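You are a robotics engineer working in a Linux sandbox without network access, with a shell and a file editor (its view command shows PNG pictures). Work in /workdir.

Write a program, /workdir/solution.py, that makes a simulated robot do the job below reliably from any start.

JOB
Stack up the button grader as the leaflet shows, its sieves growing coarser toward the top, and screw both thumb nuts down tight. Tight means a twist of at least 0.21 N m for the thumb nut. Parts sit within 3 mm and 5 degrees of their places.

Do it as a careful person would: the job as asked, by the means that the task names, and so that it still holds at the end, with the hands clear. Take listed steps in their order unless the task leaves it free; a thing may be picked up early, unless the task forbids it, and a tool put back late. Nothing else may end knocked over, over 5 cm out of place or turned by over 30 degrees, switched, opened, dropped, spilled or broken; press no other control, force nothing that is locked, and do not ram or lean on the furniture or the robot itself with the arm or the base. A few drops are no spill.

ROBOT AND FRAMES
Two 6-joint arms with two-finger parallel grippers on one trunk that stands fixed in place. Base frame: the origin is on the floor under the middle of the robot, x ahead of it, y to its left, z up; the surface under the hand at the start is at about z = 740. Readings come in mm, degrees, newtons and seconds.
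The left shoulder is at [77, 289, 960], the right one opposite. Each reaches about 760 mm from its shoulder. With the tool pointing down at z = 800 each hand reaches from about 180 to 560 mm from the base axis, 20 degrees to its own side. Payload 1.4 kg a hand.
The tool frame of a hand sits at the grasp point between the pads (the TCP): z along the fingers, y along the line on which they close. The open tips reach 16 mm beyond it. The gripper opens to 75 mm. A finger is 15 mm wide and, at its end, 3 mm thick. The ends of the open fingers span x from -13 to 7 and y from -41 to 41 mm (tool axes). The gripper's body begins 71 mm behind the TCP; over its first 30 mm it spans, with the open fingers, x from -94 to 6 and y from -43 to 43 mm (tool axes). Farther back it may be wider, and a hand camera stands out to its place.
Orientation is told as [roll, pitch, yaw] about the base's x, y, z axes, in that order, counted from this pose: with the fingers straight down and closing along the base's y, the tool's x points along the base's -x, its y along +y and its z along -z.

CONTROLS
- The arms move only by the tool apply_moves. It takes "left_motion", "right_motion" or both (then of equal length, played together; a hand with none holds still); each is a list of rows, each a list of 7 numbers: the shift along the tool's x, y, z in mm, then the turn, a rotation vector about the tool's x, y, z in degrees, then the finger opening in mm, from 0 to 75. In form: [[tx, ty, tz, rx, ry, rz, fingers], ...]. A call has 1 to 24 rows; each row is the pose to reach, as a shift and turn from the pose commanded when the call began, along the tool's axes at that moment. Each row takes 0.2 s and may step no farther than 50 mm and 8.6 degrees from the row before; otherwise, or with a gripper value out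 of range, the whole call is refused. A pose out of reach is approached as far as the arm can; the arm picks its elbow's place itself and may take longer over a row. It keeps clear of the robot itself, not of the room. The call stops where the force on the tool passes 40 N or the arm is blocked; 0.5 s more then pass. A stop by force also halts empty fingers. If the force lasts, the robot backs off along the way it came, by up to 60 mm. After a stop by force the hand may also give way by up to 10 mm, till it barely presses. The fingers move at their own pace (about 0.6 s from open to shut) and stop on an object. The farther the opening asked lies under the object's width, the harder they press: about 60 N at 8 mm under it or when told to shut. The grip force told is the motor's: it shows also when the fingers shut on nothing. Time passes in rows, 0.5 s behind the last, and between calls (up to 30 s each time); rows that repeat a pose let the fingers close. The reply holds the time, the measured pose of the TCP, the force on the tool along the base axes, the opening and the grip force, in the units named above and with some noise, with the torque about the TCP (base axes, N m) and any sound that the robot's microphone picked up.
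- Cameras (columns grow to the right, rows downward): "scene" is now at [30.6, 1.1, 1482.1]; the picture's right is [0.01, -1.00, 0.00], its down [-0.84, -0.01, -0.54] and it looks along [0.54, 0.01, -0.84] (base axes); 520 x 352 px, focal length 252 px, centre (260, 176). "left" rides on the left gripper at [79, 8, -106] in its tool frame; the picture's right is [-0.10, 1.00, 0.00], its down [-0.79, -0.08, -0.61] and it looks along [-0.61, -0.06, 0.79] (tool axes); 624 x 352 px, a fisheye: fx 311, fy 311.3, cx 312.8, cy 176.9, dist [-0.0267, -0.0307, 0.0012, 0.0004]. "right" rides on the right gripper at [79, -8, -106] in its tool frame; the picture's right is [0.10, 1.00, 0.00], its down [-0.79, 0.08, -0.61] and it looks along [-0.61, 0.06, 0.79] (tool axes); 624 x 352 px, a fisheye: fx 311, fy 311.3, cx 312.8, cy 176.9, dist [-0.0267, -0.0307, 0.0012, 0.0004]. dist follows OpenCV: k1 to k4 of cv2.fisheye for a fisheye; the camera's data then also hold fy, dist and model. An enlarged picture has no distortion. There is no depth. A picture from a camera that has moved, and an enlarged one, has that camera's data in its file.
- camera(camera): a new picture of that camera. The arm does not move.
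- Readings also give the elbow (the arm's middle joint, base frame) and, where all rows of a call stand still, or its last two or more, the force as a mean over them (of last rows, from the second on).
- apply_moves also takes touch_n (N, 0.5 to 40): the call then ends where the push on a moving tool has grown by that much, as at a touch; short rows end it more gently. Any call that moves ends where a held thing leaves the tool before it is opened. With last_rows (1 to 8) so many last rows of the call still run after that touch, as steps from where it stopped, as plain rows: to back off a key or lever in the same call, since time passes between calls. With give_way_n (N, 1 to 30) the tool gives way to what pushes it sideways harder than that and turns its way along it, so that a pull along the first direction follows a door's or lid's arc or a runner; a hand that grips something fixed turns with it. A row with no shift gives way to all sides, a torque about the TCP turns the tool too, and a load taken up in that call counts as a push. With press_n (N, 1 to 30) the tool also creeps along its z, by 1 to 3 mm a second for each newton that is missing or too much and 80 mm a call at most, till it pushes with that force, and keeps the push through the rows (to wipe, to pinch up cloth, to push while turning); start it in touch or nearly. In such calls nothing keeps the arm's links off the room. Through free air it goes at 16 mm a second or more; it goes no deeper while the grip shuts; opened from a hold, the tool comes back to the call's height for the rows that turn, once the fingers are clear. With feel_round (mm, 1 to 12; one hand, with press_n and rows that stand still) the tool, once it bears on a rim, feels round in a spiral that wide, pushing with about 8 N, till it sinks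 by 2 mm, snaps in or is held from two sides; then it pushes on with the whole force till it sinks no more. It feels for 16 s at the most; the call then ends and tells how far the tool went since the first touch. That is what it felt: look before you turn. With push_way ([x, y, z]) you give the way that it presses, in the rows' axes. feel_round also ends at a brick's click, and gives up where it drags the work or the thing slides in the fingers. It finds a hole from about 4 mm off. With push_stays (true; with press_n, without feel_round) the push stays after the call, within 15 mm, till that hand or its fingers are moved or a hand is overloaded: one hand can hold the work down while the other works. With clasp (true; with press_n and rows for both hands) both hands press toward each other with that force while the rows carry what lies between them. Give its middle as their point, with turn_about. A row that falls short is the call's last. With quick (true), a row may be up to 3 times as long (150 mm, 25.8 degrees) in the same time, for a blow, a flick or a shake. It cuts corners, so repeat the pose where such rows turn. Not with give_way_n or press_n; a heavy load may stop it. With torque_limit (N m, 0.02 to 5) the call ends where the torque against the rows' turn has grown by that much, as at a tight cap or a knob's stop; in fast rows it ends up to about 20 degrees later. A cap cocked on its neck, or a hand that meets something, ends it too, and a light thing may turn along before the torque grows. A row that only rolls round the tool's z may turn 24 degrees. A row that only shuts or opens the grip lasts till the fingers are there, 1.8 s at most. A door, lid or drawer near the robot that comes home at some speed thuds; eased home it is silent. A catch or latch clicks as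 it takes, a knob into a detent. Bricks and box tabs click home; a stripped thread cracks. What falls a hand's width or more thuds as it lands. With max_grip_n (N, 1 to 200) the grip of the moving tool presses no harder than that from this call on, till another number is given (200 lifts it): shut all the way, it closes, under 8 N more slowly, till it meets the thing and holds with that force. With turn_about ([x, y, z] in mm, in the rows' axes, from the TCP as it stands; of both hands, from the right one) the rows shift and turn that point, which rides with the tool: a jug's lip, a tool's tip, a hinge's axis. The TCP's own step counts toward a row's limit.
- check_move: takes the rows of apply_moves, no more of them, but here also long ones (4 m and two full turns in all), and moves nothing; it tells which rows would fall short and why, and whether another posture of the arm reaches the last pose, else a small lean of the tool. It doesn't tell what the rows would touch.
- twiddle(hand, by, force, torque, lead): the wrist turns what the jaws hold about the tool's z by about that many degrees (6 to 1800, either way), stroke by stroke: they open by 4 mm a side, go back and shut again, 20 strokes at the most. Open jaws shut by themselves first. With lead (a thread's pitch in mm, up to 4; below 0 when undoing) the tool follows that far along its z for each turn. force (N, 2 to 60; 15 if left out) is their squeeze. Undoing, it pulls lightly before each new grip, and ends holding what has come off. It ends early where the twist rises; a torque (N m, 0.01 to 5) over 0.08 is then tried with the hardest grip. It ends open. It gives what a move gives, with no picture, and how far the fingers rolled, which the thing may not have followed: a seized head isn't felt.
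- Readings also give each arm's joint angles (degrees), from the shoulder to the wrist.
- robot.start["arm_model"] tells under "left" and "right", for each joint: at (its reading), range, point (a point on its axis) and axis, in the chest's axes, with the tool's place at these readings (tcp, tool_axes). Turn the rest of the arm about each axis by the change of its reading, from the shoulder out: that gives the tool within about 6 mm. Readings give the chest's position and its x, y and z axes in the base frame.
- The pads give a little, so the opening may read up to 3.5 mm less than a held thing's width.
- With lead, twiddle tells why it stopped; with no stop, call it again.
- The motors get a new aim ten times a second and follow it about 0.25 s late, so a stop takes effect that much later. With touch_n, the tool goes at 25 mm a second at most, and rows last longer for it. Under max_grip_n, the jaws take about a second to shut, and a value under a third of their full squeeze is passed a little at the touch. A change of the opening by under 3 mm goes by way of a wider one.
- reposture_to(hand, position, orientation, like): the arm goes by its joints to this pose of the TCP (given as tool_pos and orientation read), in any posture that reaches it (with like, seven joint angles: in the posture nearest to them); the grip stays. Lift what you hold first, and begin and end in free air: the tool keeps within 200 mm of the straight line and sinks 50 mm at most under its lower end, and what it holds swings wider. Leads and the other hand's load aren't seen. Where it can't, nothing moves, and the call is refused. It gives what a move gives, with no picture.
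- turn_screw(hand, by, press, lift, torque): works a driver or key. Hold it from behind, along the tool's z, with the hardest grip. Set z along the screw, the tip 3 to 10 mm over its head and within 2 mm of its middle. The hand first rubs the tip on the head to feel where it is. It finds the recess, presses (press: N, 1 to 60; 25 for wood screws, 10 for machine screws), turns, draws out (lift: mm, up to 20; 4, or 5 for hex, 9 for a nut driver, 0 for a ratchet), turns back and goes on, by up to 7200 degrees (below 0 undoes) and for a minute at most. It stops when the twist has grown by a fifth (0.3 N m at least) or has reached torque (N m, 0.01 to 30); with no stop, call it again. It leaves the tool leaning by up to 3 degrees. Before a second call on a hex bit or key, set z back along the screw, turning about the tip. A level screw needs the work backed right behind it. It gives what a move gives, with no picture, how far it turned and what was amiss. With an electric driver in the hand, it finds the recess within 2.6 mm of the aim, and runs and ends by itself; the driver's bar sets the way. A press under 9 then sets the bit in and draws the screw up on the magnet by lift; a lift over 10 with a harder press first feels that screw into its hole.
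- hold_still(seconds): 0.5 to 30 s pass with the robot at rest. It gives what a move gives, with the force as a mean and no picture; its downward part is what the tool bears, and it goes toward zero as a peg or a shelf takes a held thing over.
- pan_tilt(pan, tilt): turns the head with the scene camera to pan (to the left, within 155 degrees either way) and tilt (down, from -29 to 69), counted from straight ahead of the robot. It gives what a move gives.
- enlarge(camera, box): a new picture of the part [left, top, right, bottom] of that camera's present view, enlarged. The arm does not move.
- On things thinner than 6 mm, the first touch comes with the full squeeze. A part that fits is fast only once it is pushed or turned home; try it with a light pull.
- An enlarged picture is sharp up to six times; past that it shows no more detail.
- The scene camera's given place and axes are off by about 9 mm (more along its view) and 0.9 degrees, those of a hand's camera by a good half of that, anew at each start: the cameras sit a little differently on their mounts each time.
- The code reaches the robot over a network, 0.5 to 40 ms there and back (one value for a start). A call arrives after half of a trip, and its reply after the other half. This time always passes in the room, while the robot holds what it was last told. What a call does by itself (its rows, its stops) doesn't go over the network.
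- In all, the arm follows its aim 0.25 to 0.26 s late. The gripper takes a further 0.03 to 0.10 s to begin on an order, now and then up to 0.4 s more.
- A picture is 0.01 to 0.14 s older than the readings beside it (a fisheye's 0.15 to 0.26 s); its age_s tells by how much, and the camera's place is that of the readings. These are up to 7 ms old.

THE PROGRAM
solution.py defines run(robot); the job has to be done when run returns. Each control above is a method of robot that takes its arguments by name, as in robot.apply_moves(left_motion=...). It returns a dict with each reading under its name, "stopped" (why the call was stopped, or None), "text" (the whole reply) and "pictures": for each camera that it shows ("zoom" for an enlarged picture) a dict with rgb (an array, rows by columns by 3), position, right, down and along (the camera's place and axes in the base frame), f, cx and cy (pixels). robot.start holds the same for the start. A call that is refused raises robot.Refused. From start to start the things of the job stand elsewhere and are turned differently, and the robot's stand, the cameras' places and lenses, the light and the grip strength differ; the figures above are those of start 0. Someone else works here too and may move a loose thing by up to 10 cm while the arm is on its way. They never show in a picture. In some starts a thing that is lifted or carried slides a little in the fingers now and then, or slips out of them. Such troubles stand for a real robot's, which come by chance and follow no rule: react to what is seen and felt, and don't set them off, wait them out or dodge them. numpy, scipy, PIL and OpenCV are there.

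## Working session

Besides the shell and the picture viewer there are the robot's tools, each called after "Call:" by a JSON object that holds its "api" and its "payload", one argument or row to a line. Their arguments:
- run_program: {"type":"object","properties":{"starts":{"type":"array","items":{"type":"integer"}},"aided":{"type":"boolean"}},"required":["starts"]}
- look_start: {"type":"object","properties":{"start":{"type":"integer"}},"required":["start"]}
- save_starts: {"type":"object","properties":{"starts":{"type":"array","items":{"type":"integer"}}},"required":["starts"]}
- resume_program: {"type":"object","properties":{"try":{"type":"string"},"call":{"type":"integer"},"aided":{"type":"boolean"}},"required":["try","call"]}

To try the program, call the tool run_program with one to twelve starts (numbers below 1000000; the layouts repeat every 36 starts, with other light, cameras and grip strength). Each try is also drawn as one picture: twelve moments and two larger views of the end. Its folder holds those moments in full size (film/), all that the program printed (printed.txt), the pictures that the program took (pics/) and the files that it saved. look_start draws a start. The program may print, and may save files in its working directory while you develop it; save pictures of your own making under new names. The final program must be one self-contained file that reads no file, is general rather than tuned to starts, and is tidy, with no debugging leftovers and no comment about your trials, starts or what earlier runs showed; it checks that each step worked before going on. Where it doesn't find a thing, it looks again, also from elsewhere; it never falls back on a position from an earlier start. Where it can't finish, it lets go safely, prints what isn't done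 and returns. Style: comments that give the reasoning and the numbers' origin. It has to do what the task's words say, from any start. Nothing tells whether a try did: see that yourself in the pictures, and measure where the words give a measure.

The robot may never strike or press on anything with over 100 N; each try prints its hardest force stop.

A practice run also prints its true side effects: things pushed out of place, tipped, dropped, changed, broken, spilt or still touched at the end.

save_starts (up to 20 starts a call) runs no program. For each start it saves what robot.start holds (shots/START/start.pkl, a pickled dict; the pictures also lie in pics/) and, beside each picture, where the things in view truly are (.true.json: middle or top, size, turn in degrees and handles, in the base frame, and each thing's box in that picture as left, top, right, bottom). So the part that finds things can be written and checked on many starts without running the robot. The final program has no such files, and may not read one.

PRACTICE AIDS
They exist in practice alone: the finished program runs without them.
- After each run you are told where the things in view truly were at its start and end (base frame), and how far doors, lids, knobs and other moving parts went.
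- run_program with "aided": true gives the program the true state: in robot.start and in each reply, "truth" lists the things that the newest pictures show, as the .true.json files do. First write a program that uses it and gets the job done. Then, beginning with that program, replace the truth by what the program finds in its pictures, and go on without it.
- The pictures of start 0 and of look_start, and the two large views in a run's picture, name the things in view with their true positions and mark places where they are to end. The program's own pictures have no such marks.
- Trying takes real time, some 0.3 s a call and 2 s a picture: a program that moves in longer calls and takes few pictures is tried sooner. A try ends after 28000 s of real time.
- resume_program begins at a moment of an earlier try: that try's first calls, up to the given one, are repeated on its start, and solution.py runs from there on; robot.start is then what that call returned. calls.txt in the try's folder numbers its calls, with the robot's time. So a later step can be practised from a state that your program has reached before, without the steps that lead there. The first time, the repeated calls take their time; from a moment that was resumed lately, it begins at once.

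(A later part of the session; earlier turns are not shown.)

```bash
cd /workdir; ls; ls dev dev/src; wc -l dev/src/*.py dev/harness.py; cat dev/build.sh
```

```text
__pycache__
dev
dist.py
pics
runs
shots
solution.py
start0
dev:
bed.py
build.sh
cal1.pkl
cal1.py
cal2.py
cal3.py
col0.py
col1.py
core.py
e1.py
e2.py
e3.py
e4.py
e5.py
e6.py
e7.py
e8.py
fing1.py
fing2.pkl
fing2.py
fit0.py
fit1.py
fits.py
geo.py
geo2.py
geo3.py
harness.py
ikfit.py
ikfit2.py
ikres.py
kin0.py
lay.py
layouts.pkl
lays.py
lays2.py
lays3.py
lays4.py
leadfit.py
leads.py
lib0.py
mont.py
nutfit.py
plot_t.py
replay.py
resume.sh
shapes1.py
src
stiff.py
t_eye.py
tones.pkl
x_ik.py
x_nut.py
x_nut2.py
x_nut3.py
x_rec.py

dev/src:
10_geometry.py
20_belief.py
30_eyes.py
40_arm.py
45_room.py
47_plan.py
50_job.py
  280 dev/src/10_geometry.py
   76 dev/src/20_belief.py
  383 dev/src/30_eyes.py
  318 dev/src/40_arm.py
  206 dev/src/45_room.py
  139 dev/src/47_plan.py
  448 dev/src/50_job.py
  101 dev/harness.py
 1951 total
#!/bin/sh
cd /workdir; cat dev/src/*.py > dev/core.py
if [ "$1" = final ]; then cp dev/core.py solution.py; else cat dev/core.py dev/harness.py $1 > solution.py; fi
python3 -c "import ast;ast.parse(open('/workdir/solution.py').read())" && wc -l solution.py
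```

```bash
cd /workdir; cat dev/src/10_geometry.py dev/src/20_belief.py
```

```text
"""Stack up the button grader as its leaflet shows and screw both thumb nuts down tight.

The parts fit within about a millimetre, while the arms' readings are off by ten times that
and their joints are soft and sticky. So the program rests on three things:

* one Kalman filter over the places of all parts and the errors of arms and cameras, fed by
  fitting the parts' outlines to the pictures (Belief, Eyes);
* a servo that leads each joint's command by that joint's friction (Arm);
* a planner that picks hand, grip and way for each part from a clearance model (Room).

Lengths are in mm, angles in degrees, forces in N. Poses are 4 x 4 matrices.
"""
import itertools
import math
from collections import namedtuple
from contextlib import contextmanager

import cv2
import numpy as np
from scipy.linalg import block_diag
from scipy.spatial import ConvexHull
from scipy.spatial.transform import Rotation

TABLE = 740.0                     # height of the table top, from the task
DOWN = np.diag([-1.0, 1.0, -1.0])  # the tool's axes at roll = pitch = yaw = 0, from the task


class Trouble(Exception):
    """A step did not work; the text says what was seen or felt."""


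# ---------------------------------------------------------------------------------- geometry

def pose(place=(0, 0, 0), axes=np.eye(3)):
    result = np.eye(4)
    result[:3, :3], result[:3, 3] = axes, place
    return result


def turn(vector):
    return cv2.Rodrigues(np.radians(np.asarray(vector, float)))[0]


def spin(angle):
    return pose(axes=turn([0, 0, angle]))


def nudge(step):
    """The pose for a shift and a rotation vector, six numbers in all."""
    return pose(step[:3], turn(step[3:]))


def inverse(poses):
    return np.linalg.inv(poses)


def gap(start, end):
    """Shift and rotation vector from one pose to another, in the axes they are given in."""
    swing = end[..., :3, :3] @ np.swapaxes(start[..., :3, :3], -1, -2)
    angles = Rotation.from_matrix(swing.reshape(-1, 3, 3)).as_rotvec(degrees=True)
    return np.concatenate([end[..., :3, 3] - start[..., :3, 3],
                           angles.reshape(swing.shape[:-1])], axis=-1)


def shifted(start, step):
    """The pose moved by a shift, and turned by a rotation vector, in the outer axes."""
    axes = turn(step[3:]) @ start[:3, :3] if len(step) > 3 else start[:3, :3]
    return pose(start[:3, 3] + step[:3], axes)


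def raised(poses, height):
    result = np.array(poses)
    result[..., 2, 3] += height
    return result


def carry(poses, points):
    return np.asarray(points) @ np.swapaxes(poses[..., :3, :3], -1, -2) + poses[..., None, :3, 3]


def length(vectors):
    return np.linalg.norm(vectors, axis=-1)


def unit(vectors):
    return vectors / (length(vectors)[..., None] + 1e-12)


def skew(vector):
    return np.cross(np.eye(3), vector)


def transfer(offset):
    """How a small move of a frame shows in a frame fixed to it, each in its own axes."""
    back = offset[:3, :3].T
    return np.block([[back, -np.radians(back @ skew(offset[:3, 3]))], [np.zeros((3, 3)), back]])


def aimed(heading, pitch):
    """Tool axes with the fingers leaning by pitch from straight down toward heading."""
    return turn([0, 0, heading]) @ turn([0, -pitch, 0]) @ DOWN


def yaw_of(place):
    return math.degrees(math.atan2(place[1, 0], place[0, 0]))


def tilt_of(place):
    return math.degrees(math.acos(min(1.0, place[2, 2])))


def levelled(place):
    """The same place and yaw, but standing upright on the table."""
    return pose([place[0, 3], place[1, 3], TABLE]) @ spin(yaw_of(place))


class Tube:
    """An upright tube, or with no bore a cylinder, whose axis stands at x."""

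    def __init__(self, bore, radius, bottom, top, x=0.0):
        self.bore, self.radius, self.bottom, self.top, self.x = bore, radius, bottom, top, x

    def pierced(self, points, rays, first, last, skin):
        """Which of the rays pass more than skin deep through it between first and last."""
        rise = np.where(abs(rays[:, 2]) < 1e-9, 1e-9, rays[:, 2])
        low = (self.bottom + skin - points[:, 2]) / rise
        high = (self.top - skin - points[:, 2]) / rise
        enter = np.maximum(np.minimum(low, high), first)
        leave = np.minimum(np.maximum(low, high), last)
        flat, along = points[:, :2] - [self.x, 0], rays[:, :2]
        nearest = np.clip(-(flat * along).sum(1) / ((along ** 2).sum(1) + 1e-12), enter, leave)
        near, *ends = (length(flat + t[:, None] * along) for t in (nearest, enter, leave))
        return ((enter <= leave) & (near < self.radius - skin)
                & (np.maximum(*ends) > self.bore + skin))

    def distance(self, points):
        radius = np.hypot(points[..., 0] - self.x, points[..., 1])
        side = np.maximum(radius - self.radius, self.bore - radius if self.bore else -np.inf)
        end = np.maximum(points[..., 2] - self.top, self.bottom - points[..., 2])
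        return np.where((side > 0) & (end > 0), np.hypot(side, end), np.maximum(side, end))


class Hull:
    """The convex solid around some corners."""

    def __init__(self, corners):
        planes = np.unique(ConvexHull(corners).equations.round(6), axis=0)
        self.normals, self.offsets = planes[:, :3].T, planes[:, 3]

    def pierced(self, points, rays, first, last, skin):
        slope = rays @ self.normals
        slope[abs(slope) < 1e-9] = 1e-9
        crossing = -(points @ self.normals + self.offsets + skin) / slope
        return (np.where(slope < 0, crossing, first).max(1).clip(first)
                <= np.where(slope > 0, crossing, last).min(1).clip(None, last))

    def distance(self, points):
        """Exact for a box, whose faces meet at right angles."""
        over = points @ self.normals + self.offsets
        return length(over.clip(0)) + over.max(-1).clip(None, 0)


def block(xs, ys, zs):
    return Hull(list(itertools.product(xs, ys, zs)))


def rectangle(x, y, z):
    corners = [(x, y, z), (-x, y, z), (-x, -y, z), (x, -y, z)]
    return list(zip(corners, corners[1:] + corners[:1]))


def pierced(solids, points, rays, first, last, skin):
    return np.any([solid.pierced(points, rays, first, last, skin) for solid in solids], axis=0)


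class Shape:
    """What a thing looks like and where it is solid, z counted from its underside.

    Its edges are rings (x, radius, z), the two flanks of upright walls (x, radius, bottom, top)
    and straight lines. Only the solids in `painted` show its colour: bare metal flanks mirror
    the table.
    """

    def __init__(self, colour, radius, height, solids, painted, rings=(), walls=(), lines=(),
                 handling=None):
        self.colour, self.radius, self.height, self.handling = colour, radius, height, handling
        self.solids, self.painted = solids, painted
        self.rings, self.walls, self.lines = rings, walls, lines

    def edges(self, eye, spacing):
        """Points along the edges as seen from eye, and the edges' directions there."""
        points, ways, lines = [], [], list(self.lines)
        for x, radius, z in self.rings:
            a = np.linspace(0, 2 * np.pi, int(2 * np.pi * radius / spacing) + 3, endpoint=False)
            points.append(np.c_[x + radius * np.cos(a), radius * np.sin(a), z + 0 * a])
            ways.append(np.c_[-np.sin(a), np.cos(a), 0 * a])
        for x, radius, bottom, top in self.walls:
            toward = math.atan2(eye[1], eye[0] - x)
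            spread = math.acos(min(1.0, radius / math.hypot(eye[0] - x, eye[1])))
            for a in (toward - spread, toward + spread):
                foot = x + radius * math.cos(a), radius * math.sin(a)
                lines.append(((*foot, bottom), (*foot, top)))
        for start, end in np.array(lines, float):
            count = int(length(end - start) / spacing) + 1
            points.append(start + (np.arange(count)[:, None] + 0.5) / count * (end - start))
            ways.append(np.tile(unit(end - start), (count, 1)))
        return np.vstack(points), np.vstack(ways)


# --------------------------------------------------------------------------------- the parts
# All sizes were measured by fitting these outlines to close pictures of the parts.

ROD_X, ROD_TOP = 67.0, 175.0
THREAD, CATCH = 1.25, 6.4   # the rods' pitch, and how far above its collar a nut's thread takes


# How a part is taken: beside its axis by `aside`, with the spot of the pads that lies `depth`
# beyond the TCP at `height`; it is `width` thick there and the fingers come down `play` wider.
# It weighs `weight`, and meets its seat (a bore's rim or a rod's tip) `entry` above its place.
Handling = namedtuple('Handling', 'aside height depth width play squeeze weight entry')


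def tray(colour, bare=False):
    """A sieve or the pan: a wall on a spigot that enters the bore below with 0.5 mm of play."""
    return Shape(colour, 50, 31,
                 [Tube(46.5, 50, 7, 30.2), Tube(47.5, 50, 7, 31), Tube(0, 46, 0, 7)],
                 [Tube(0, 50, 30.99 if bare else 7, 31)],
                 rings=[(0, 50, 31), (0, 47.5, 31), (0, 46.5, 30), (0, 50, 7)],
                 walls=[(0, 50, 7, 31)], handling=Handling(48, 22, 8, 3.5, 14, 40, 0.6, 7))


PLATE = block((-84.9, 84.9), (-57.4, 57.4), (2.8, 12.8))
RODS = [Tube(0, 4, 0, ROD_TOP, x) for x in (ROD_X, -ROD_X)]
BASE = Shape('green', 102, ROD_TOP, [PLATE, Tube(46.75, 51.8, 12.8, 20.6), *RODS], [PLATE],
             rings=[(0, 51.8, 20.6), (0, 46.75, 20.6), (ROD_X, 3.3, ROD_TOP),
                    (-ROD_X, 3.3, ROD_TOP)],
             walls=[(x, 3.95, 14, 172) for x in (ROD_X, -ROD_X)],
             lines=rectangle(84.9, 57.4, 12.8) + rectangle(84.9, 57.4, 2.8),
             handling=Handling(0, 98, 4, 8, 24, 30, 0, 0))      # only ever dragged, by a rod
LID = Shape('white', 50, 35, [Tube(0, 50, 7, 10), Tube(0, 46, 0, 7), Tube(0, 8, 0, 34)],
            [Tube(0, 50, 7, 10)], rings=[(0, 50, 10), (0, 50, 7)], walls=[(0, 8, 10, 33)],
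            handling=Handling(0, 25, 7, 16, 20, 40, 0.6, 7))
BAR = Shape('grey', 85, 12, [block((-83, 83), (-16, 16), (0, 12))],
            [block((-83, 83), (-16, 16), (11.9, 12))],
            rings=[(0, 10, 12), (ROD_X, 5.4, 12), (-ROD_X, 5.4, 12)], lines=rectangle(83, 16, 12),
            handling=Handling(0, 7.5, 12, 32, 14, 50, 1.2, 31))
COLLAR = Shape('dark', 11, 10, [Tube(4.5, 11, 1, 9), Tube(5.3, 11, 0, 10)],
               [Tube(0, 11, 0.2, 9.8)],
               rings=[(0, 11, 9.8), (0, 11, 0.2), (0, 5.3, 10)], walls=[(0, 11, 0, 10)],
               handling=Handling(0, 7, 12, 22, 14, 25, 0.05, 19))
NUT_BODY = [Tube(0, 15.5, 9.4, 19.1), Tube(0, 13, 9.4, 21), Tube(0, 9.7, 0, 9.4)]
NUT = Shape('brass', 16, 21, NUT_BODY, NUT_BODY,
            rings=[(0, 13, 21), (0, 15.5, 19.1), (0, 15.5, 9.4), (0, 9.7, 0)],
            walls=[(0, 15.5, 9.4, 19.1), (0, 9.7, 0, 9.4)],
            handling=Handling(0, 14.5, 8, 31, 14, 30, 0.4, 3))

# The leaflet's order, each part with the height at which its underside is set down. The
# sieves' labels read 11 (pink), 14 (teal), 17 (orange) and 20 mm (purple): coarser to the top.
STACK = [('catch pan', tray('grey', bare=True), 14), ('pink sieve', tray('pink'), 38),
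         ('teal sieve', tray('teal'), 62), ('orange sieve', tray('orange'), 86),
         ('purple sieve', tray('purple'), 110), ('lid', LID, 134), ('clamp bar', BAR, 144.5),
         ('collar', COLLAR, 156.5), ('collar', COLLAR, 156.5),
         ('thumb nut', NUT, 166.5 + CATCH), ('thumb nut', NUT, 166.5 + CATCH)]


def gripper(width):
    """The fingers at an opening, in tool axes, from corners triangulated in hand pictures."""
    solids, lines = [], []
    for side in (1, -1):
        def corners(*points):
            return [(x, side * (width / 2 + y), z) for x, y, z in points]
        edge = corners((5.9, 0, 15.9), (5.9, 2.7, 15.9), (5.9, 7.6, -11.5), (6, 16.1, -31.6),
                       (6.8, 24.5, -53.6))
        tip = corners((-2.3, 0, 13), (-2.3, 2.5, 13))
        waist = corners((5.9, 0, -11.5), (-18, 0, -11.5), (-18, 5, -11.5)) + edge[2:3]
        root = corners((7, 25, -66), (4, 3, -66), (-53, 0, -66), (-53, 15, -66))
        solids += [Hull(edge[:2] + tip + waist), Hull(edge[3:] + waist + root)]
        lines += zip(edge, edge[1:])
    carriage = block((-94, 10), (-70, 70), (-101, -62))
    return Shape('dark', 70, 0, solids + [carriage], solids, lines=lines)


# -------------------------------------------------------------------------------- the filter

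class Belief:
    """Everything that is only roughly known, with one covariance over all its errors."""

    def __init__(self):
        self.items, self.cov = [], np.zeros((0, 0))

    def enrol(self, item, sigma):
        item.slots = slice(len(self.cov), len(self.cov) + len(sigma))
        self.cov = block_diag(self.cov, np.diag(np.square(sigma)))
        self.items.append(item)

    def save(self):
        return [item.value for item in self.items], self.cov.copy()

    def restore(self, saved, error=None):
        """Go back to a saved belief, corrected by error if one is given."""
        self.cov = saved[1].copy()
        for item, value in zip(self.items, saved[0]):
            item.value = value if error is None else item.corrected(value, error[item.slots])


class Frame:
    """A pose relative to a parent; its error is a small move in its own axes."""

    def __init__(self, belief, parent, value, sigma):
        self.belief, self.parent, self.value = belief, parent, value
        belief.enrol(self, sigma)

    @staticmethod
    def corrected(value, error):
        return value @ nudge(error)

    def pose(self):
        return self.value if self.parent is None else self.parent.pose() @ self.value

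    def jacobian(self):
        """How all errors of the belief move this frame."""
        if self.parent is None:
            result = np.zeros((6, len(self.belief.cov)))
        else:
            result = transfer(self.value) @ self.parent.jacobian()
        result[:, self.slots] += np.eye(6)
        return result

    def loosen(self, sigma, keep=1.0):
        """Become less sure by sigma, keeping only a share of the present error."""
        cov = self.belief.cov
        cov[self.slots] *= keep
        cov[:, self.slots] *= keep
        cov[self.slots, self.slots] += np.diag(np.square(sigma))

    def put(self, parent, value, sigma):
        self.parent, self.value = parent, value
        self.loosen(sigma, keep=0.0)


def loose(shift, angle):
    return np.array([shift] * 3 + [angle] * 3, float)


def sliding(shift, angle):
    """The doubt about a thing that stands flat on something."""
    return np.array([shift, shift, 0.05, 0.03, 0.03, angle])


class Part(Frame):
    """A piece of the grader. Its parent is nothing (on the table), a hand or the base."""

    def __init__(self, belief, name, shape, level=0.0):
        super().__init__(belief, None, np.eye(4), np.zeros(6))
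        self.name, self.shape, self.level = name, shape, level
        self.known = self.seated = False
```

```bash
cd /workdir; cat dev/src/30_eyes.py
```

```text
# ------------------------------------------------------------------------------------ seeing

# A pixel's tone is (log red/green, log blue/green, log brightness) less the same for the table's
# wood, which cancels each camera's cast and gain. In pictures of the parts, the hues of a paint
# lie along a short line: (one end, other end, radius, darkest, brightest). Black plastic has a
# second look where its flanks mirror the wood.
PAINTS = {'pink': [((0.42, 0.38), (0.8, 0.78), 0.16, -1.4, 0.4)],
          'purple': [((0, 0.5), (0, 0.92), 0.13, -1.4, 0.4)],
          'teal': [((-0.45, 0.02), (-1.35, 0.12), 0.11, -1.5, 0.3)],
          'orange': [((0.2, -0.33), (0.33, -1.05), 0.14, -1.4, 0.5)],
          'brass': [((0.05, -0.45), (0.13, -0.85), 0.19, -1.4, 0.7)],
          'grey': [((-0.21, 0.25), (-0.18, 0.22), 0.09, -0.6, 0.8)],
          'white': [((-0.19, 0.23), (-0.15, 0.19), 0.09, -0.25, 0.8)],
          'green': [((-0.42, 0.2), (-0.21, 0.08), 0.08, -1.7, -0.15)],
          'dark': [((-0.19, 0.27), (-0.1, 0.14), 0.09, -3, -0.55),
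                   ((-0.1, 0.14), (0, 0), 0.08, -3, -1.15)],
          'wood': [((-0.02, 0.02), (0.03, -0.03), 0.08, -0.6, 0.6)]}
GOOD_FIT = 0.5      # share of an outline on edges: true fits give about 0.8, false ones under 0.3

# The table is mapped in cells of 2 mm over all that the hands can reach.
CELL = 2.0
GRID = np.stack(np.meshgrid(np.arange(160, 800, CELL), np.arange(-540, 540, CELL),
                            indexing='ij'), axis=-1)


def camera_pose(picture):
    left, _, right = np.linalg.svd(np.c_[picture['right'], picture['down'], picture['along']])
    return pose(picture['position'], left @ right)


def sample(layer, pixels, blend=cv2.INTER_LINEAR, border=cv2.BORDER_REPLICATE):
    pixels = pixels.astype(np.float32)
    return cv2.remap(layer, pixels[..., 0], pixels[..., 1], blend, borderMode=border)


class Camera(Frame):
    def __init__(self, belief, name, picture, parent, value, sigma):
        super().__init__(belief, parent, value, sigma)
        self.name, self.wood = name, None
        self.focal, self.size = picture['f'], np.array(picture['rgb'].shape[1::-1])
        self.fisheye = picture.get('model') == 'fisheye'

    def box(self, points):
        """The part of the plain picture that holds the points, at most six times enlarged.

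        A fisheye's comes back square, and coarse if it takes in the picture's outer sixths.
        """
        local = carry(inverse(self.pose()), points)
        off_axis = np.arctan2(length(local[:, :2]), local[:, 2]).clip(0, 1.2)
        radius = self.focal * (off_axis if self.fisheye else np.tan(off_axis))
        reach = self.size / [3 if self.fisheye else 2, 2]
        pixels = (unit(local[:, :2]) * radius[:, None]).clip(-reach, reach)
        half = np.maximum(np.ptp(pixels, axis=0), self.size / 6) / 2
        half = np.minimum(half.max(), reach) if self.fisheye else half
        middle = ((pixels.min(0) + pixels.max(0)) / 2).clip(half - reach, reach - half)
        return np.r_[self.size / 2 + middle - half, self.size / 2 + middle + half].tolist()


class Sight:
    """One enlarged, and so undistorted, picture."""

    def __init__(self, picture, camera):
        self.camera, self.focal = camera, picture['f']
        self.centre = np.array([picture['cx'], picture['cy']]) - 0.5
        self.image = cv2.GaussianBlur(picture['rgb'].astype(np.float32), (0, 0), 0.8)
        self.size = np.array(self.image.shape[1::-1])
        log = np.log(self.image + 12)
        tone = np.dstack([log[..., 0] - log[..., 1], log[..., 2] - log[..., 1], log.mean(-1)])
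        if camera.wood is None:
            camera.wood = self.find_wood(tone[::4, ::4].reshape(-1, 3))
        self.tone, self.layers = tone - camera.wood, {}

    @staticmethod
    def find_wood(tones):
        """Close in on the commonest tone near that of pale wood under white light."""
        wood = np.float32([0.2, -0.28, 4.9])
        for radius in (0.2, 0.14, 0.1, 0.07):
            near = (length(tones[:, :2] - wood[:2]) < radius) & (tones[:, 2] > 4.2)
            if near.mean() > 0.05:
                wood = np.median(tones[near], axis=0)
                wood[2] = np.quantile(tones[near, 2], 0.75)     # some of it lies in shadow
        return wood

    def painted(self, colour):
        """From 0 to 1, how well each pixel matches a paint."""
        if colour not in self.layers:
            layer, light = np.float32(0), self.tone[..., 2]
            for start, end, radius, darkest, brightest in PAINTS[colour]:
                hue, line = self.tone[..., :2] - np.float32(start), np.float32(end) - start
                along = np.clip(hue @ line / (line @ line), 0, 1)
                match = np.minimum(1.5 - length(hue - along[..., None] * line) / radius,
                                   1 + np.minimum(light - darkest, brightest - light) / 0.2)
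                layer = np.maximum(layer, match.clip(0, 1))
            self.layers[colour] = np.float32(layer)
        return self.layers[colour]

    def pixels(self, local):
        return self.centre + self.focal * local[..., :2] / np.maximum(local[..., 2:], 1e-3)

    def from_above(self, colour, height):
        """A paint's matches laid out on the table's grid, for things of that height."""
        points = np.dstack([GRID, np.full(GRID.shape[:2], TABLE + height)])
        pixels = self.pixels(carry(inverse(self.camera.pose()), points)).clip(-9, 2000)
        return sample(self.painted(colour), pixels, border=cv2.BORDER_CONSTANT)


class Outline:
    """Where a picture should show a thing's edges, and how they move with the thing."""

    def __init__(self, sight, thing, scene):
        self.sight, self.thing, shape = sight, thing, thing.shape
        place = thing.pose()
        self.seen = inverse(sight.camera.pose()) @ place
        eye = inverse(self.seen)[:3, 3]
        self.scale = sight.focal / length(eye)                  # pixels to the mm
        self.fine = max(2, round(0.7 * self.scale))             # flutes and bevels are that big
        points, ways = shape.edges(eye, max(9 / self.scale, 1.0))
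        rays = eye - points
        side = unit(np.cross(ways, rays))
        outward = (pierced(shape.painted, points - 0.3 * side, rays, -9, 9, 0).astype(int)
                   - pierced(shape.painted, points + 0.3 * side, rays, -9, 9, 0))
        side[outward < 0] *= -1
        local = carry(self.seen, points)
        pixels = sight.pixels(local)
        keep = (local[:, 2] > 30) & ((pixels > 3) & (pixels < sight.size - 4)).all(1)
        keep &= ~pierced(shape.solids, points, rays, 0, 1, 0.25)
        for other, other_place in scene:
            if other is not thing and keep.any():
                keep[keep] = ~self.hidden(points[keep], eye, other, inverse(other_place) @ place)
        self.border = outward[keep] != 0                        # paint on one side only
        self.in_view = self.border.sum() / max(1, (outward != 0).sum())
        across = (side[keep] @ self.seen[:3, :3].T)[:, :2]
        self.pixels, self.normals = pixels[keep], unit(across)
        gain = sight.focal / (local[keep, 2] * length(across))
        # Columns: the thing's six moves, then a swelling of its border by glare and blur.
        self.slopes = np.c_[gain[:, None] * side[keep],
                            gain[:, None] * np.radians(np.cross(points, side))[keep], self.border]

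    @staticmethod
    def hidden(points, eye, other, into):
        points, eye = carry(into, points), carry(into, [eye])[0]
        rays, shape = eye - points, other.shape
        if isinstance(other, Part):
            if not Tube(0, shape.radius, 0, shape.height).pierced(points, rays, 0, 1, 0).any():
                return np.zeros(len(points), bool)
            return pierced(shape.solids, points, rays, 0, 1, 0.25)
        return pierced(shape.solids, points, rays, 0, 1, -1.5)  # fingers are known less well

    def search(self, reach):
        """Find the picture's edge near each point: its offset and how much to trust it.

        From far off only a step out of the thing's paint counts; from close by any edge does.
        """
        steps = np.arange(-reach - 3, reach + 3.01, 0.5)
        lines = self.pixels[:, None] + steps[:, None] * self.normals[:, None]
        tones = sample(self.sight.image, lines, cv2.INTER_CUBIC)
        paint = sample(self.sight.painted(self.thing.shape.colour), lines)
        slope = length(tones[:, 7:-3] - tones[:, 3:-7]) / 2
        middle, steps = slope[:, 1:-1], steps[6:-6]
        peak = (middle >= slope[:, :-2]) & (middle > slope[:, 2:]) & (middle > 1.5)
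        step_out = np.clip(paint[:, 1:-11] - paint[:, 11:-1], 0, 1)
        close = reach <= self.fine + 1
        strength = peak * middle / (middle + 5) * np.where(self.border[:, None],
                                                           step_out + 0.15 * close, 0.4 * close)
        rows = np.arange(len(lines))
        best = (strength * np.exp(-(steps / reach) ** 2)).argmax(1)
        before, top, after = (slope[rows, best + k] for k in range(3))
        self.trust = strength[rows, best]
        self.offsets = steps[best] + np.clip(
            0.25 * (before - after) / np.minimum(before - 2 * top + after, -1e-6), -0.5, 0.5)
        self.inside = paint[:, :paint.shape[1] // 2].max(1)

    def score(self):
        """The share of the border that lies on an edge with the right paint inside."""
        if not self.border.any():
            return 0.0
        self.search(self.fine)
        hit = (self.trust > 0) & (abs(self.offsets) < 0.7 * self.fine) & (self.inside > 0.25)
        return hit[self.border].mean()

    def contrast(self, reach):
        """For every shift of up to reach quarter-size pixels: paint inside less paint outside."""
        small = cv2.resize(self.sight.painted(self.thing.shape.colour), None, fx=0.25, fy=0.25,
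                           interpolation=cv2.INTER_AREA)
        small = np.pad(small, reach + 4, mode='edge')
        total = np.zeros((2 * reach + 1,) * 2)
        for sign in (1, -1):
            spots = (self.pixels - sign * 7 * self.normals)[self.border]
            for x, y in ((spots + 0.5) // 4 + 4).astype(int):
                total += sign * small[y:y + 2 * reach + 1, x:x + 2 * reach + 1]
        return total


class Eyes:
    """Takes pictures and corrects the belief by them."""

    def __init__(self, robot, belief, parts):
        self.robot, self.belief, self.parts = robot, belief, parts
        self.grippers, self.table, self.clear = [], None, None

    def shoot(self, camera, points):
        reply = self.robot.enlarge(camera=camera.name, box=camera.box(points))
        return Sight(reply['pictures']['zoom'], camera)

    @staticmethod
    def around(parts, margin):
        """The corners of a box about each part."""
        corners = []
        for part in parts:
            x, y = part.shape.radius + margin, (16 if part.shape is BAR else 0) + margin
            y = y if part.shape is BAR else x
            corners.append(carry(part.pose(), list(itertools.product(
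                (-x, x), (-y, y), (-margin / 2, part.shape.height + margin / 2)))))
        return np.vstack(corners)

    def outlines(self, sight, things):
        scene = [(other, other.pose()) for other in self.parts if other.known]
        scene += [(hand, hand.pose()) for hand in self.grippers]
        return [Outline(sight, thing, scene) for thing in things]

    def doubt(self, sight, outlines):
        """How the belief's errors move each thing before the camera, and the covariance of that.

        To it comes what no belief explains: shapes true to a tenth of a millimetre, and borders
        that swell or shrink by some tenths of a pixel.
        """
        camera = sight.camera.jacobian()
        link = np.vstack([np.r_[line.thing.jacobian() - transfer(line.seen) @ camera,
                                np.zeros((1, camera.shape[1]))] for line in outlines])
        noise = np.concatenate([np.r_[loose(0.08, 0.1), math.hypot(0.4, 0.12 * line.scale)]
                                for line in outlines])
        return link, link @ self.belief.cov @ link.T + np.diag(noise ** 2)

    def absorb(self, sight, things):
        """An iterated Kalman update by the things' edges; gives each thing's score."""
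        belief, unsure = self.belief, 1.0
        saved, error = belief.save(), np.zeros(len(self.belief.cov))
        for round_ in range(10):
            outlines = [line for line in self.outlines(sight, things) if line.border.any()]
            if not outlines:
                belief.restore(saved)
                return dict.fromkeys(things, 0.0)
            link, spread = self.doubt(sight, outlines)
            slopes = block_diag(*(line.slopes for line in outlines))
            owner = np.repeat(np.arange(len(outlines)), [len(line.pixels) for line in outlines])
            blur = np.sqrt(((slopes @ spread) * slopes).sum(1))
            blur = np.array([np.quantile(blur[owner == k], 0.9) for k in range(len(outlines))])
            fine = np.array([line.fine for line in outlines])
            reach = np.maximum(fine, np.clip(3 * blur, 3, 30) * unsure).round()
            if round_ == 0 and blur.min() > 5:
                # Too unsure to tell edges apart: first slide all outlines together.
                cells = int(min(3.5 * blur.max(), 160) / 4)
                total = sum(line.contrast(cells) for line in outlines)
                slide = 4 * (np.array(np.unravel_index(total.argmax(), total.shape))[::-1] - cells)
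                offsets = np.concatenate([line.normals @ slide for line in outlines])
                trust, reach = np.ones(len(offsets)), np.full(len(outlines), 200.0)
            else:
                for line, far in zip(outlines, reach):
                    line.search(far)
                offsets = np.concatenate([line.offsets for line in outlines])
                trust = np.concatenate([line.trust for line in outlines])
                unsure *= 0.64
            prior, moves = -link @ error, np.zeros(len(spread))
            for narrow in (1.2, 0.6, 0.36, 0.24, 0.2):      # outliers count less and less
                miss = (offsets - slopes @ moves) / np.maximum(0.8, narrow * reach[owner])
                weight = trust / (1 + miss ** 2) ** 2 / np.clip(0.15 * reach[owner], 0.5, 8) ** 2
                facts = slopes.T @ (weight[:, None] * slopes)
                blend = np.linalg.inv(np.eye(len(spread)) + facts @ spread)
                pull = blend @ (slopes.T @ (weight * offsets) - facts @ prior)
                moves = prior + spread @ pull
            error = saved[1] @ link.T @ pull
            belief.restore(saved, error)
            if round_ >= 2 and (reach == fine).all() and abs(slopes @ moves).mean() < 0.3:
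                break
        cov = belief.cov - belief.cov @ link.T @ blend @ facts @ link @ belief.cov
        belief.cov = (cov + cov.T) / 2
        return {line.thing: line.score() for line in self.outlines(sight, things)}

    def recover(self, sight, part):
        """Fit a part afresh that is not quite where it should be; keep the fit if it is good."""
        saved = self.belief.save()
        for shift, angle in ((3, 3), (12, 8)):
            part.loosen(sliding(shift, angle) if part.parent is None else loose(shift / 2, angle))
            if self.absorb(sight, [part])[part] >= GOOD_FIT:
                return True
            self.belief.restore(saved)
        return False

    def study(self, sight, wanted=()):
        """Fit all that a picture shows well enough; gives the parts that fitted."""
        shown = {line.thing: line for line in
                 self.outlines(sight, [part for part in self.parts if part.known])
                 if line.border.sum() >= 10 and (line.in_view > 0.2 or line.thing in wanted)}
        things, saved = list(shown), self.belief.save()
        scores = self.absorb(sight, things)
        fitted = [thing for thing in things if scores[thing] >= GOOD_FIT]
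        if len(fitted) < len(things):
            self.belief.restore(saved)
            self.absorb(sight, fitted)
        for part, line in shown.items():
            if part not in fitted and (part in wanted or line.in_view > 0.6):
                if self.recover(sight, part):
                    fitted.append(part)
                elif part.parent is None and line.in_view > 0.6:
                    line.search(3)
                    part.known = line.inside[line.border].mean() > 0.3    # else it has gone
        return fitted

    def map_table(self, sights):
        """Mark the bare wood, and as the table all that the largest stretch of it spans."""
        wood = np.max([sight.from_above('wood', 0) for sight in sights], axis=0)
        self.clear = cv2.blur(wood, (3, 3)) > 0.4
        broad = cv2.morphologyEx(np.uint8(self.clear), cv2.MORPH_OPEN, np.ones((9, 9)))
        _, labels, sizes, _ = cv2.connectedComponentsWithStats(broad)
        if len(sizes) < 2:
            raise Trouble('the table is not to be seen')
        spots = cv2.findNonZero(np.uint8(labels == 1 + sizes[1:, cv2.CC_STAT_AREA].argmax()))
        self.table = cv2.fillConvexPoly(0 * broad, cv2.convexHull(spots), 1) > 0

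    @staticmethod
    def stencil(part, yaw):
        """A part's painted top and a strip around it, as weights on the table's grid."""
        span = np.arange(-62, 63) * CELL
        spots = np.stack(np.meshgrid(span, span, indexing='ij'), -1)
        out = footprint(part, spin(yaw), spots)
        rim = 8 if 'sieve' in part.name else 99                 # the wood shows through a mesh
        inner, outer = (out < 0) & (out > -rim), (out > 6) & (out < 16)
        return np.float32(inner / inner.sum() - outer / outer.sum())

    def candidates(self, part, sights):
        """The likeliest places for a part that no known part takes up, best first."""
        shape = part.shape
        height = {BASE: 13, LID: 10, NUT: 17}.get(shape, shape.height)

        def layer(colour, z):
            return np.max([sight.from_above(colour, z) for sight in sights], axis=0)
        paint = layer(shape.colour, height)
        yaws = range(0, 180, 10) if shape in (BASE, BAR) else [0]
        match = np.array([cv2.filter2D(paint, -1, self.stencil(part, yaw)) for yaw in yaws])
        match *= cv2.dilate(np.uint8(self.table), np.ones((21, 21)))    # may overhang the edge
        if shape is LID:        # its black knob tells it from the pan
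            match = (match + np.minimum(match, cv2.blur(layer('dark', 24), (7, 7)))) / 2
        for other in self.parts:
            if other.known and other.pose()[2, 3] < TABLE + 5:
                match[:, footprint(other) < min(shape.radius, 16) - 6] = 0
        for _ in range(4):
            k, i, j = np.unravel_index(match.argmax(), match.shape)
            if match[k, i, j] < 0.15:
                return
            yield pose([*GRID[i, j], TABLE]) @ spin(yaws[k])
            match[:, length(GRID - GRID[i, j]) < 25] = 0

    def find(self, part, sights):
        """Try the likely places of a part, each in a close picture of its own."""
        saved = self.belief.save()
        for place in self.candidates(part, sights):
            if place[:3, 0] @ part.pose()[:3, 0] < 0:       # keep the base's two rods apart
                place = place @ spin(180)
            part.put(None, place, sliding(6, 6))
            sight = self.shoot(sights[0].camera, self.around([part], 25))
            if self.absorb(sight, [part])[part] >= GOOD_FIT:
                part.known = True
                return
            self.belief.restore(saved)


def footprint(part, place=None, points=GRID, spread=False):
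    """How far spots on the table lie outside a part's ground plan.

    With spread the plan takes in what the part hides from the scene camera, some 0.6 of its
    height behind it.
    """
    place = part.pose() if place is None else place
    if spread:
        behind = 0.6 * min(part.shape.height, 35) * unit(place[:2, 3])
        return np.minimum(footprint(part, place, points), footprint(part, place, points - behind))
    local = (points - place[:2, 3]) @ place[:2, :2]
    if part.shape in (BASE, BAR):
        over = abs(local) - ([85, 57.5] if part.shape is BASE else [83, 16])
        return length(over.clip(0)) + over.max(-1).clip(None, 0)
    return length(local) - part.shape.radius
```

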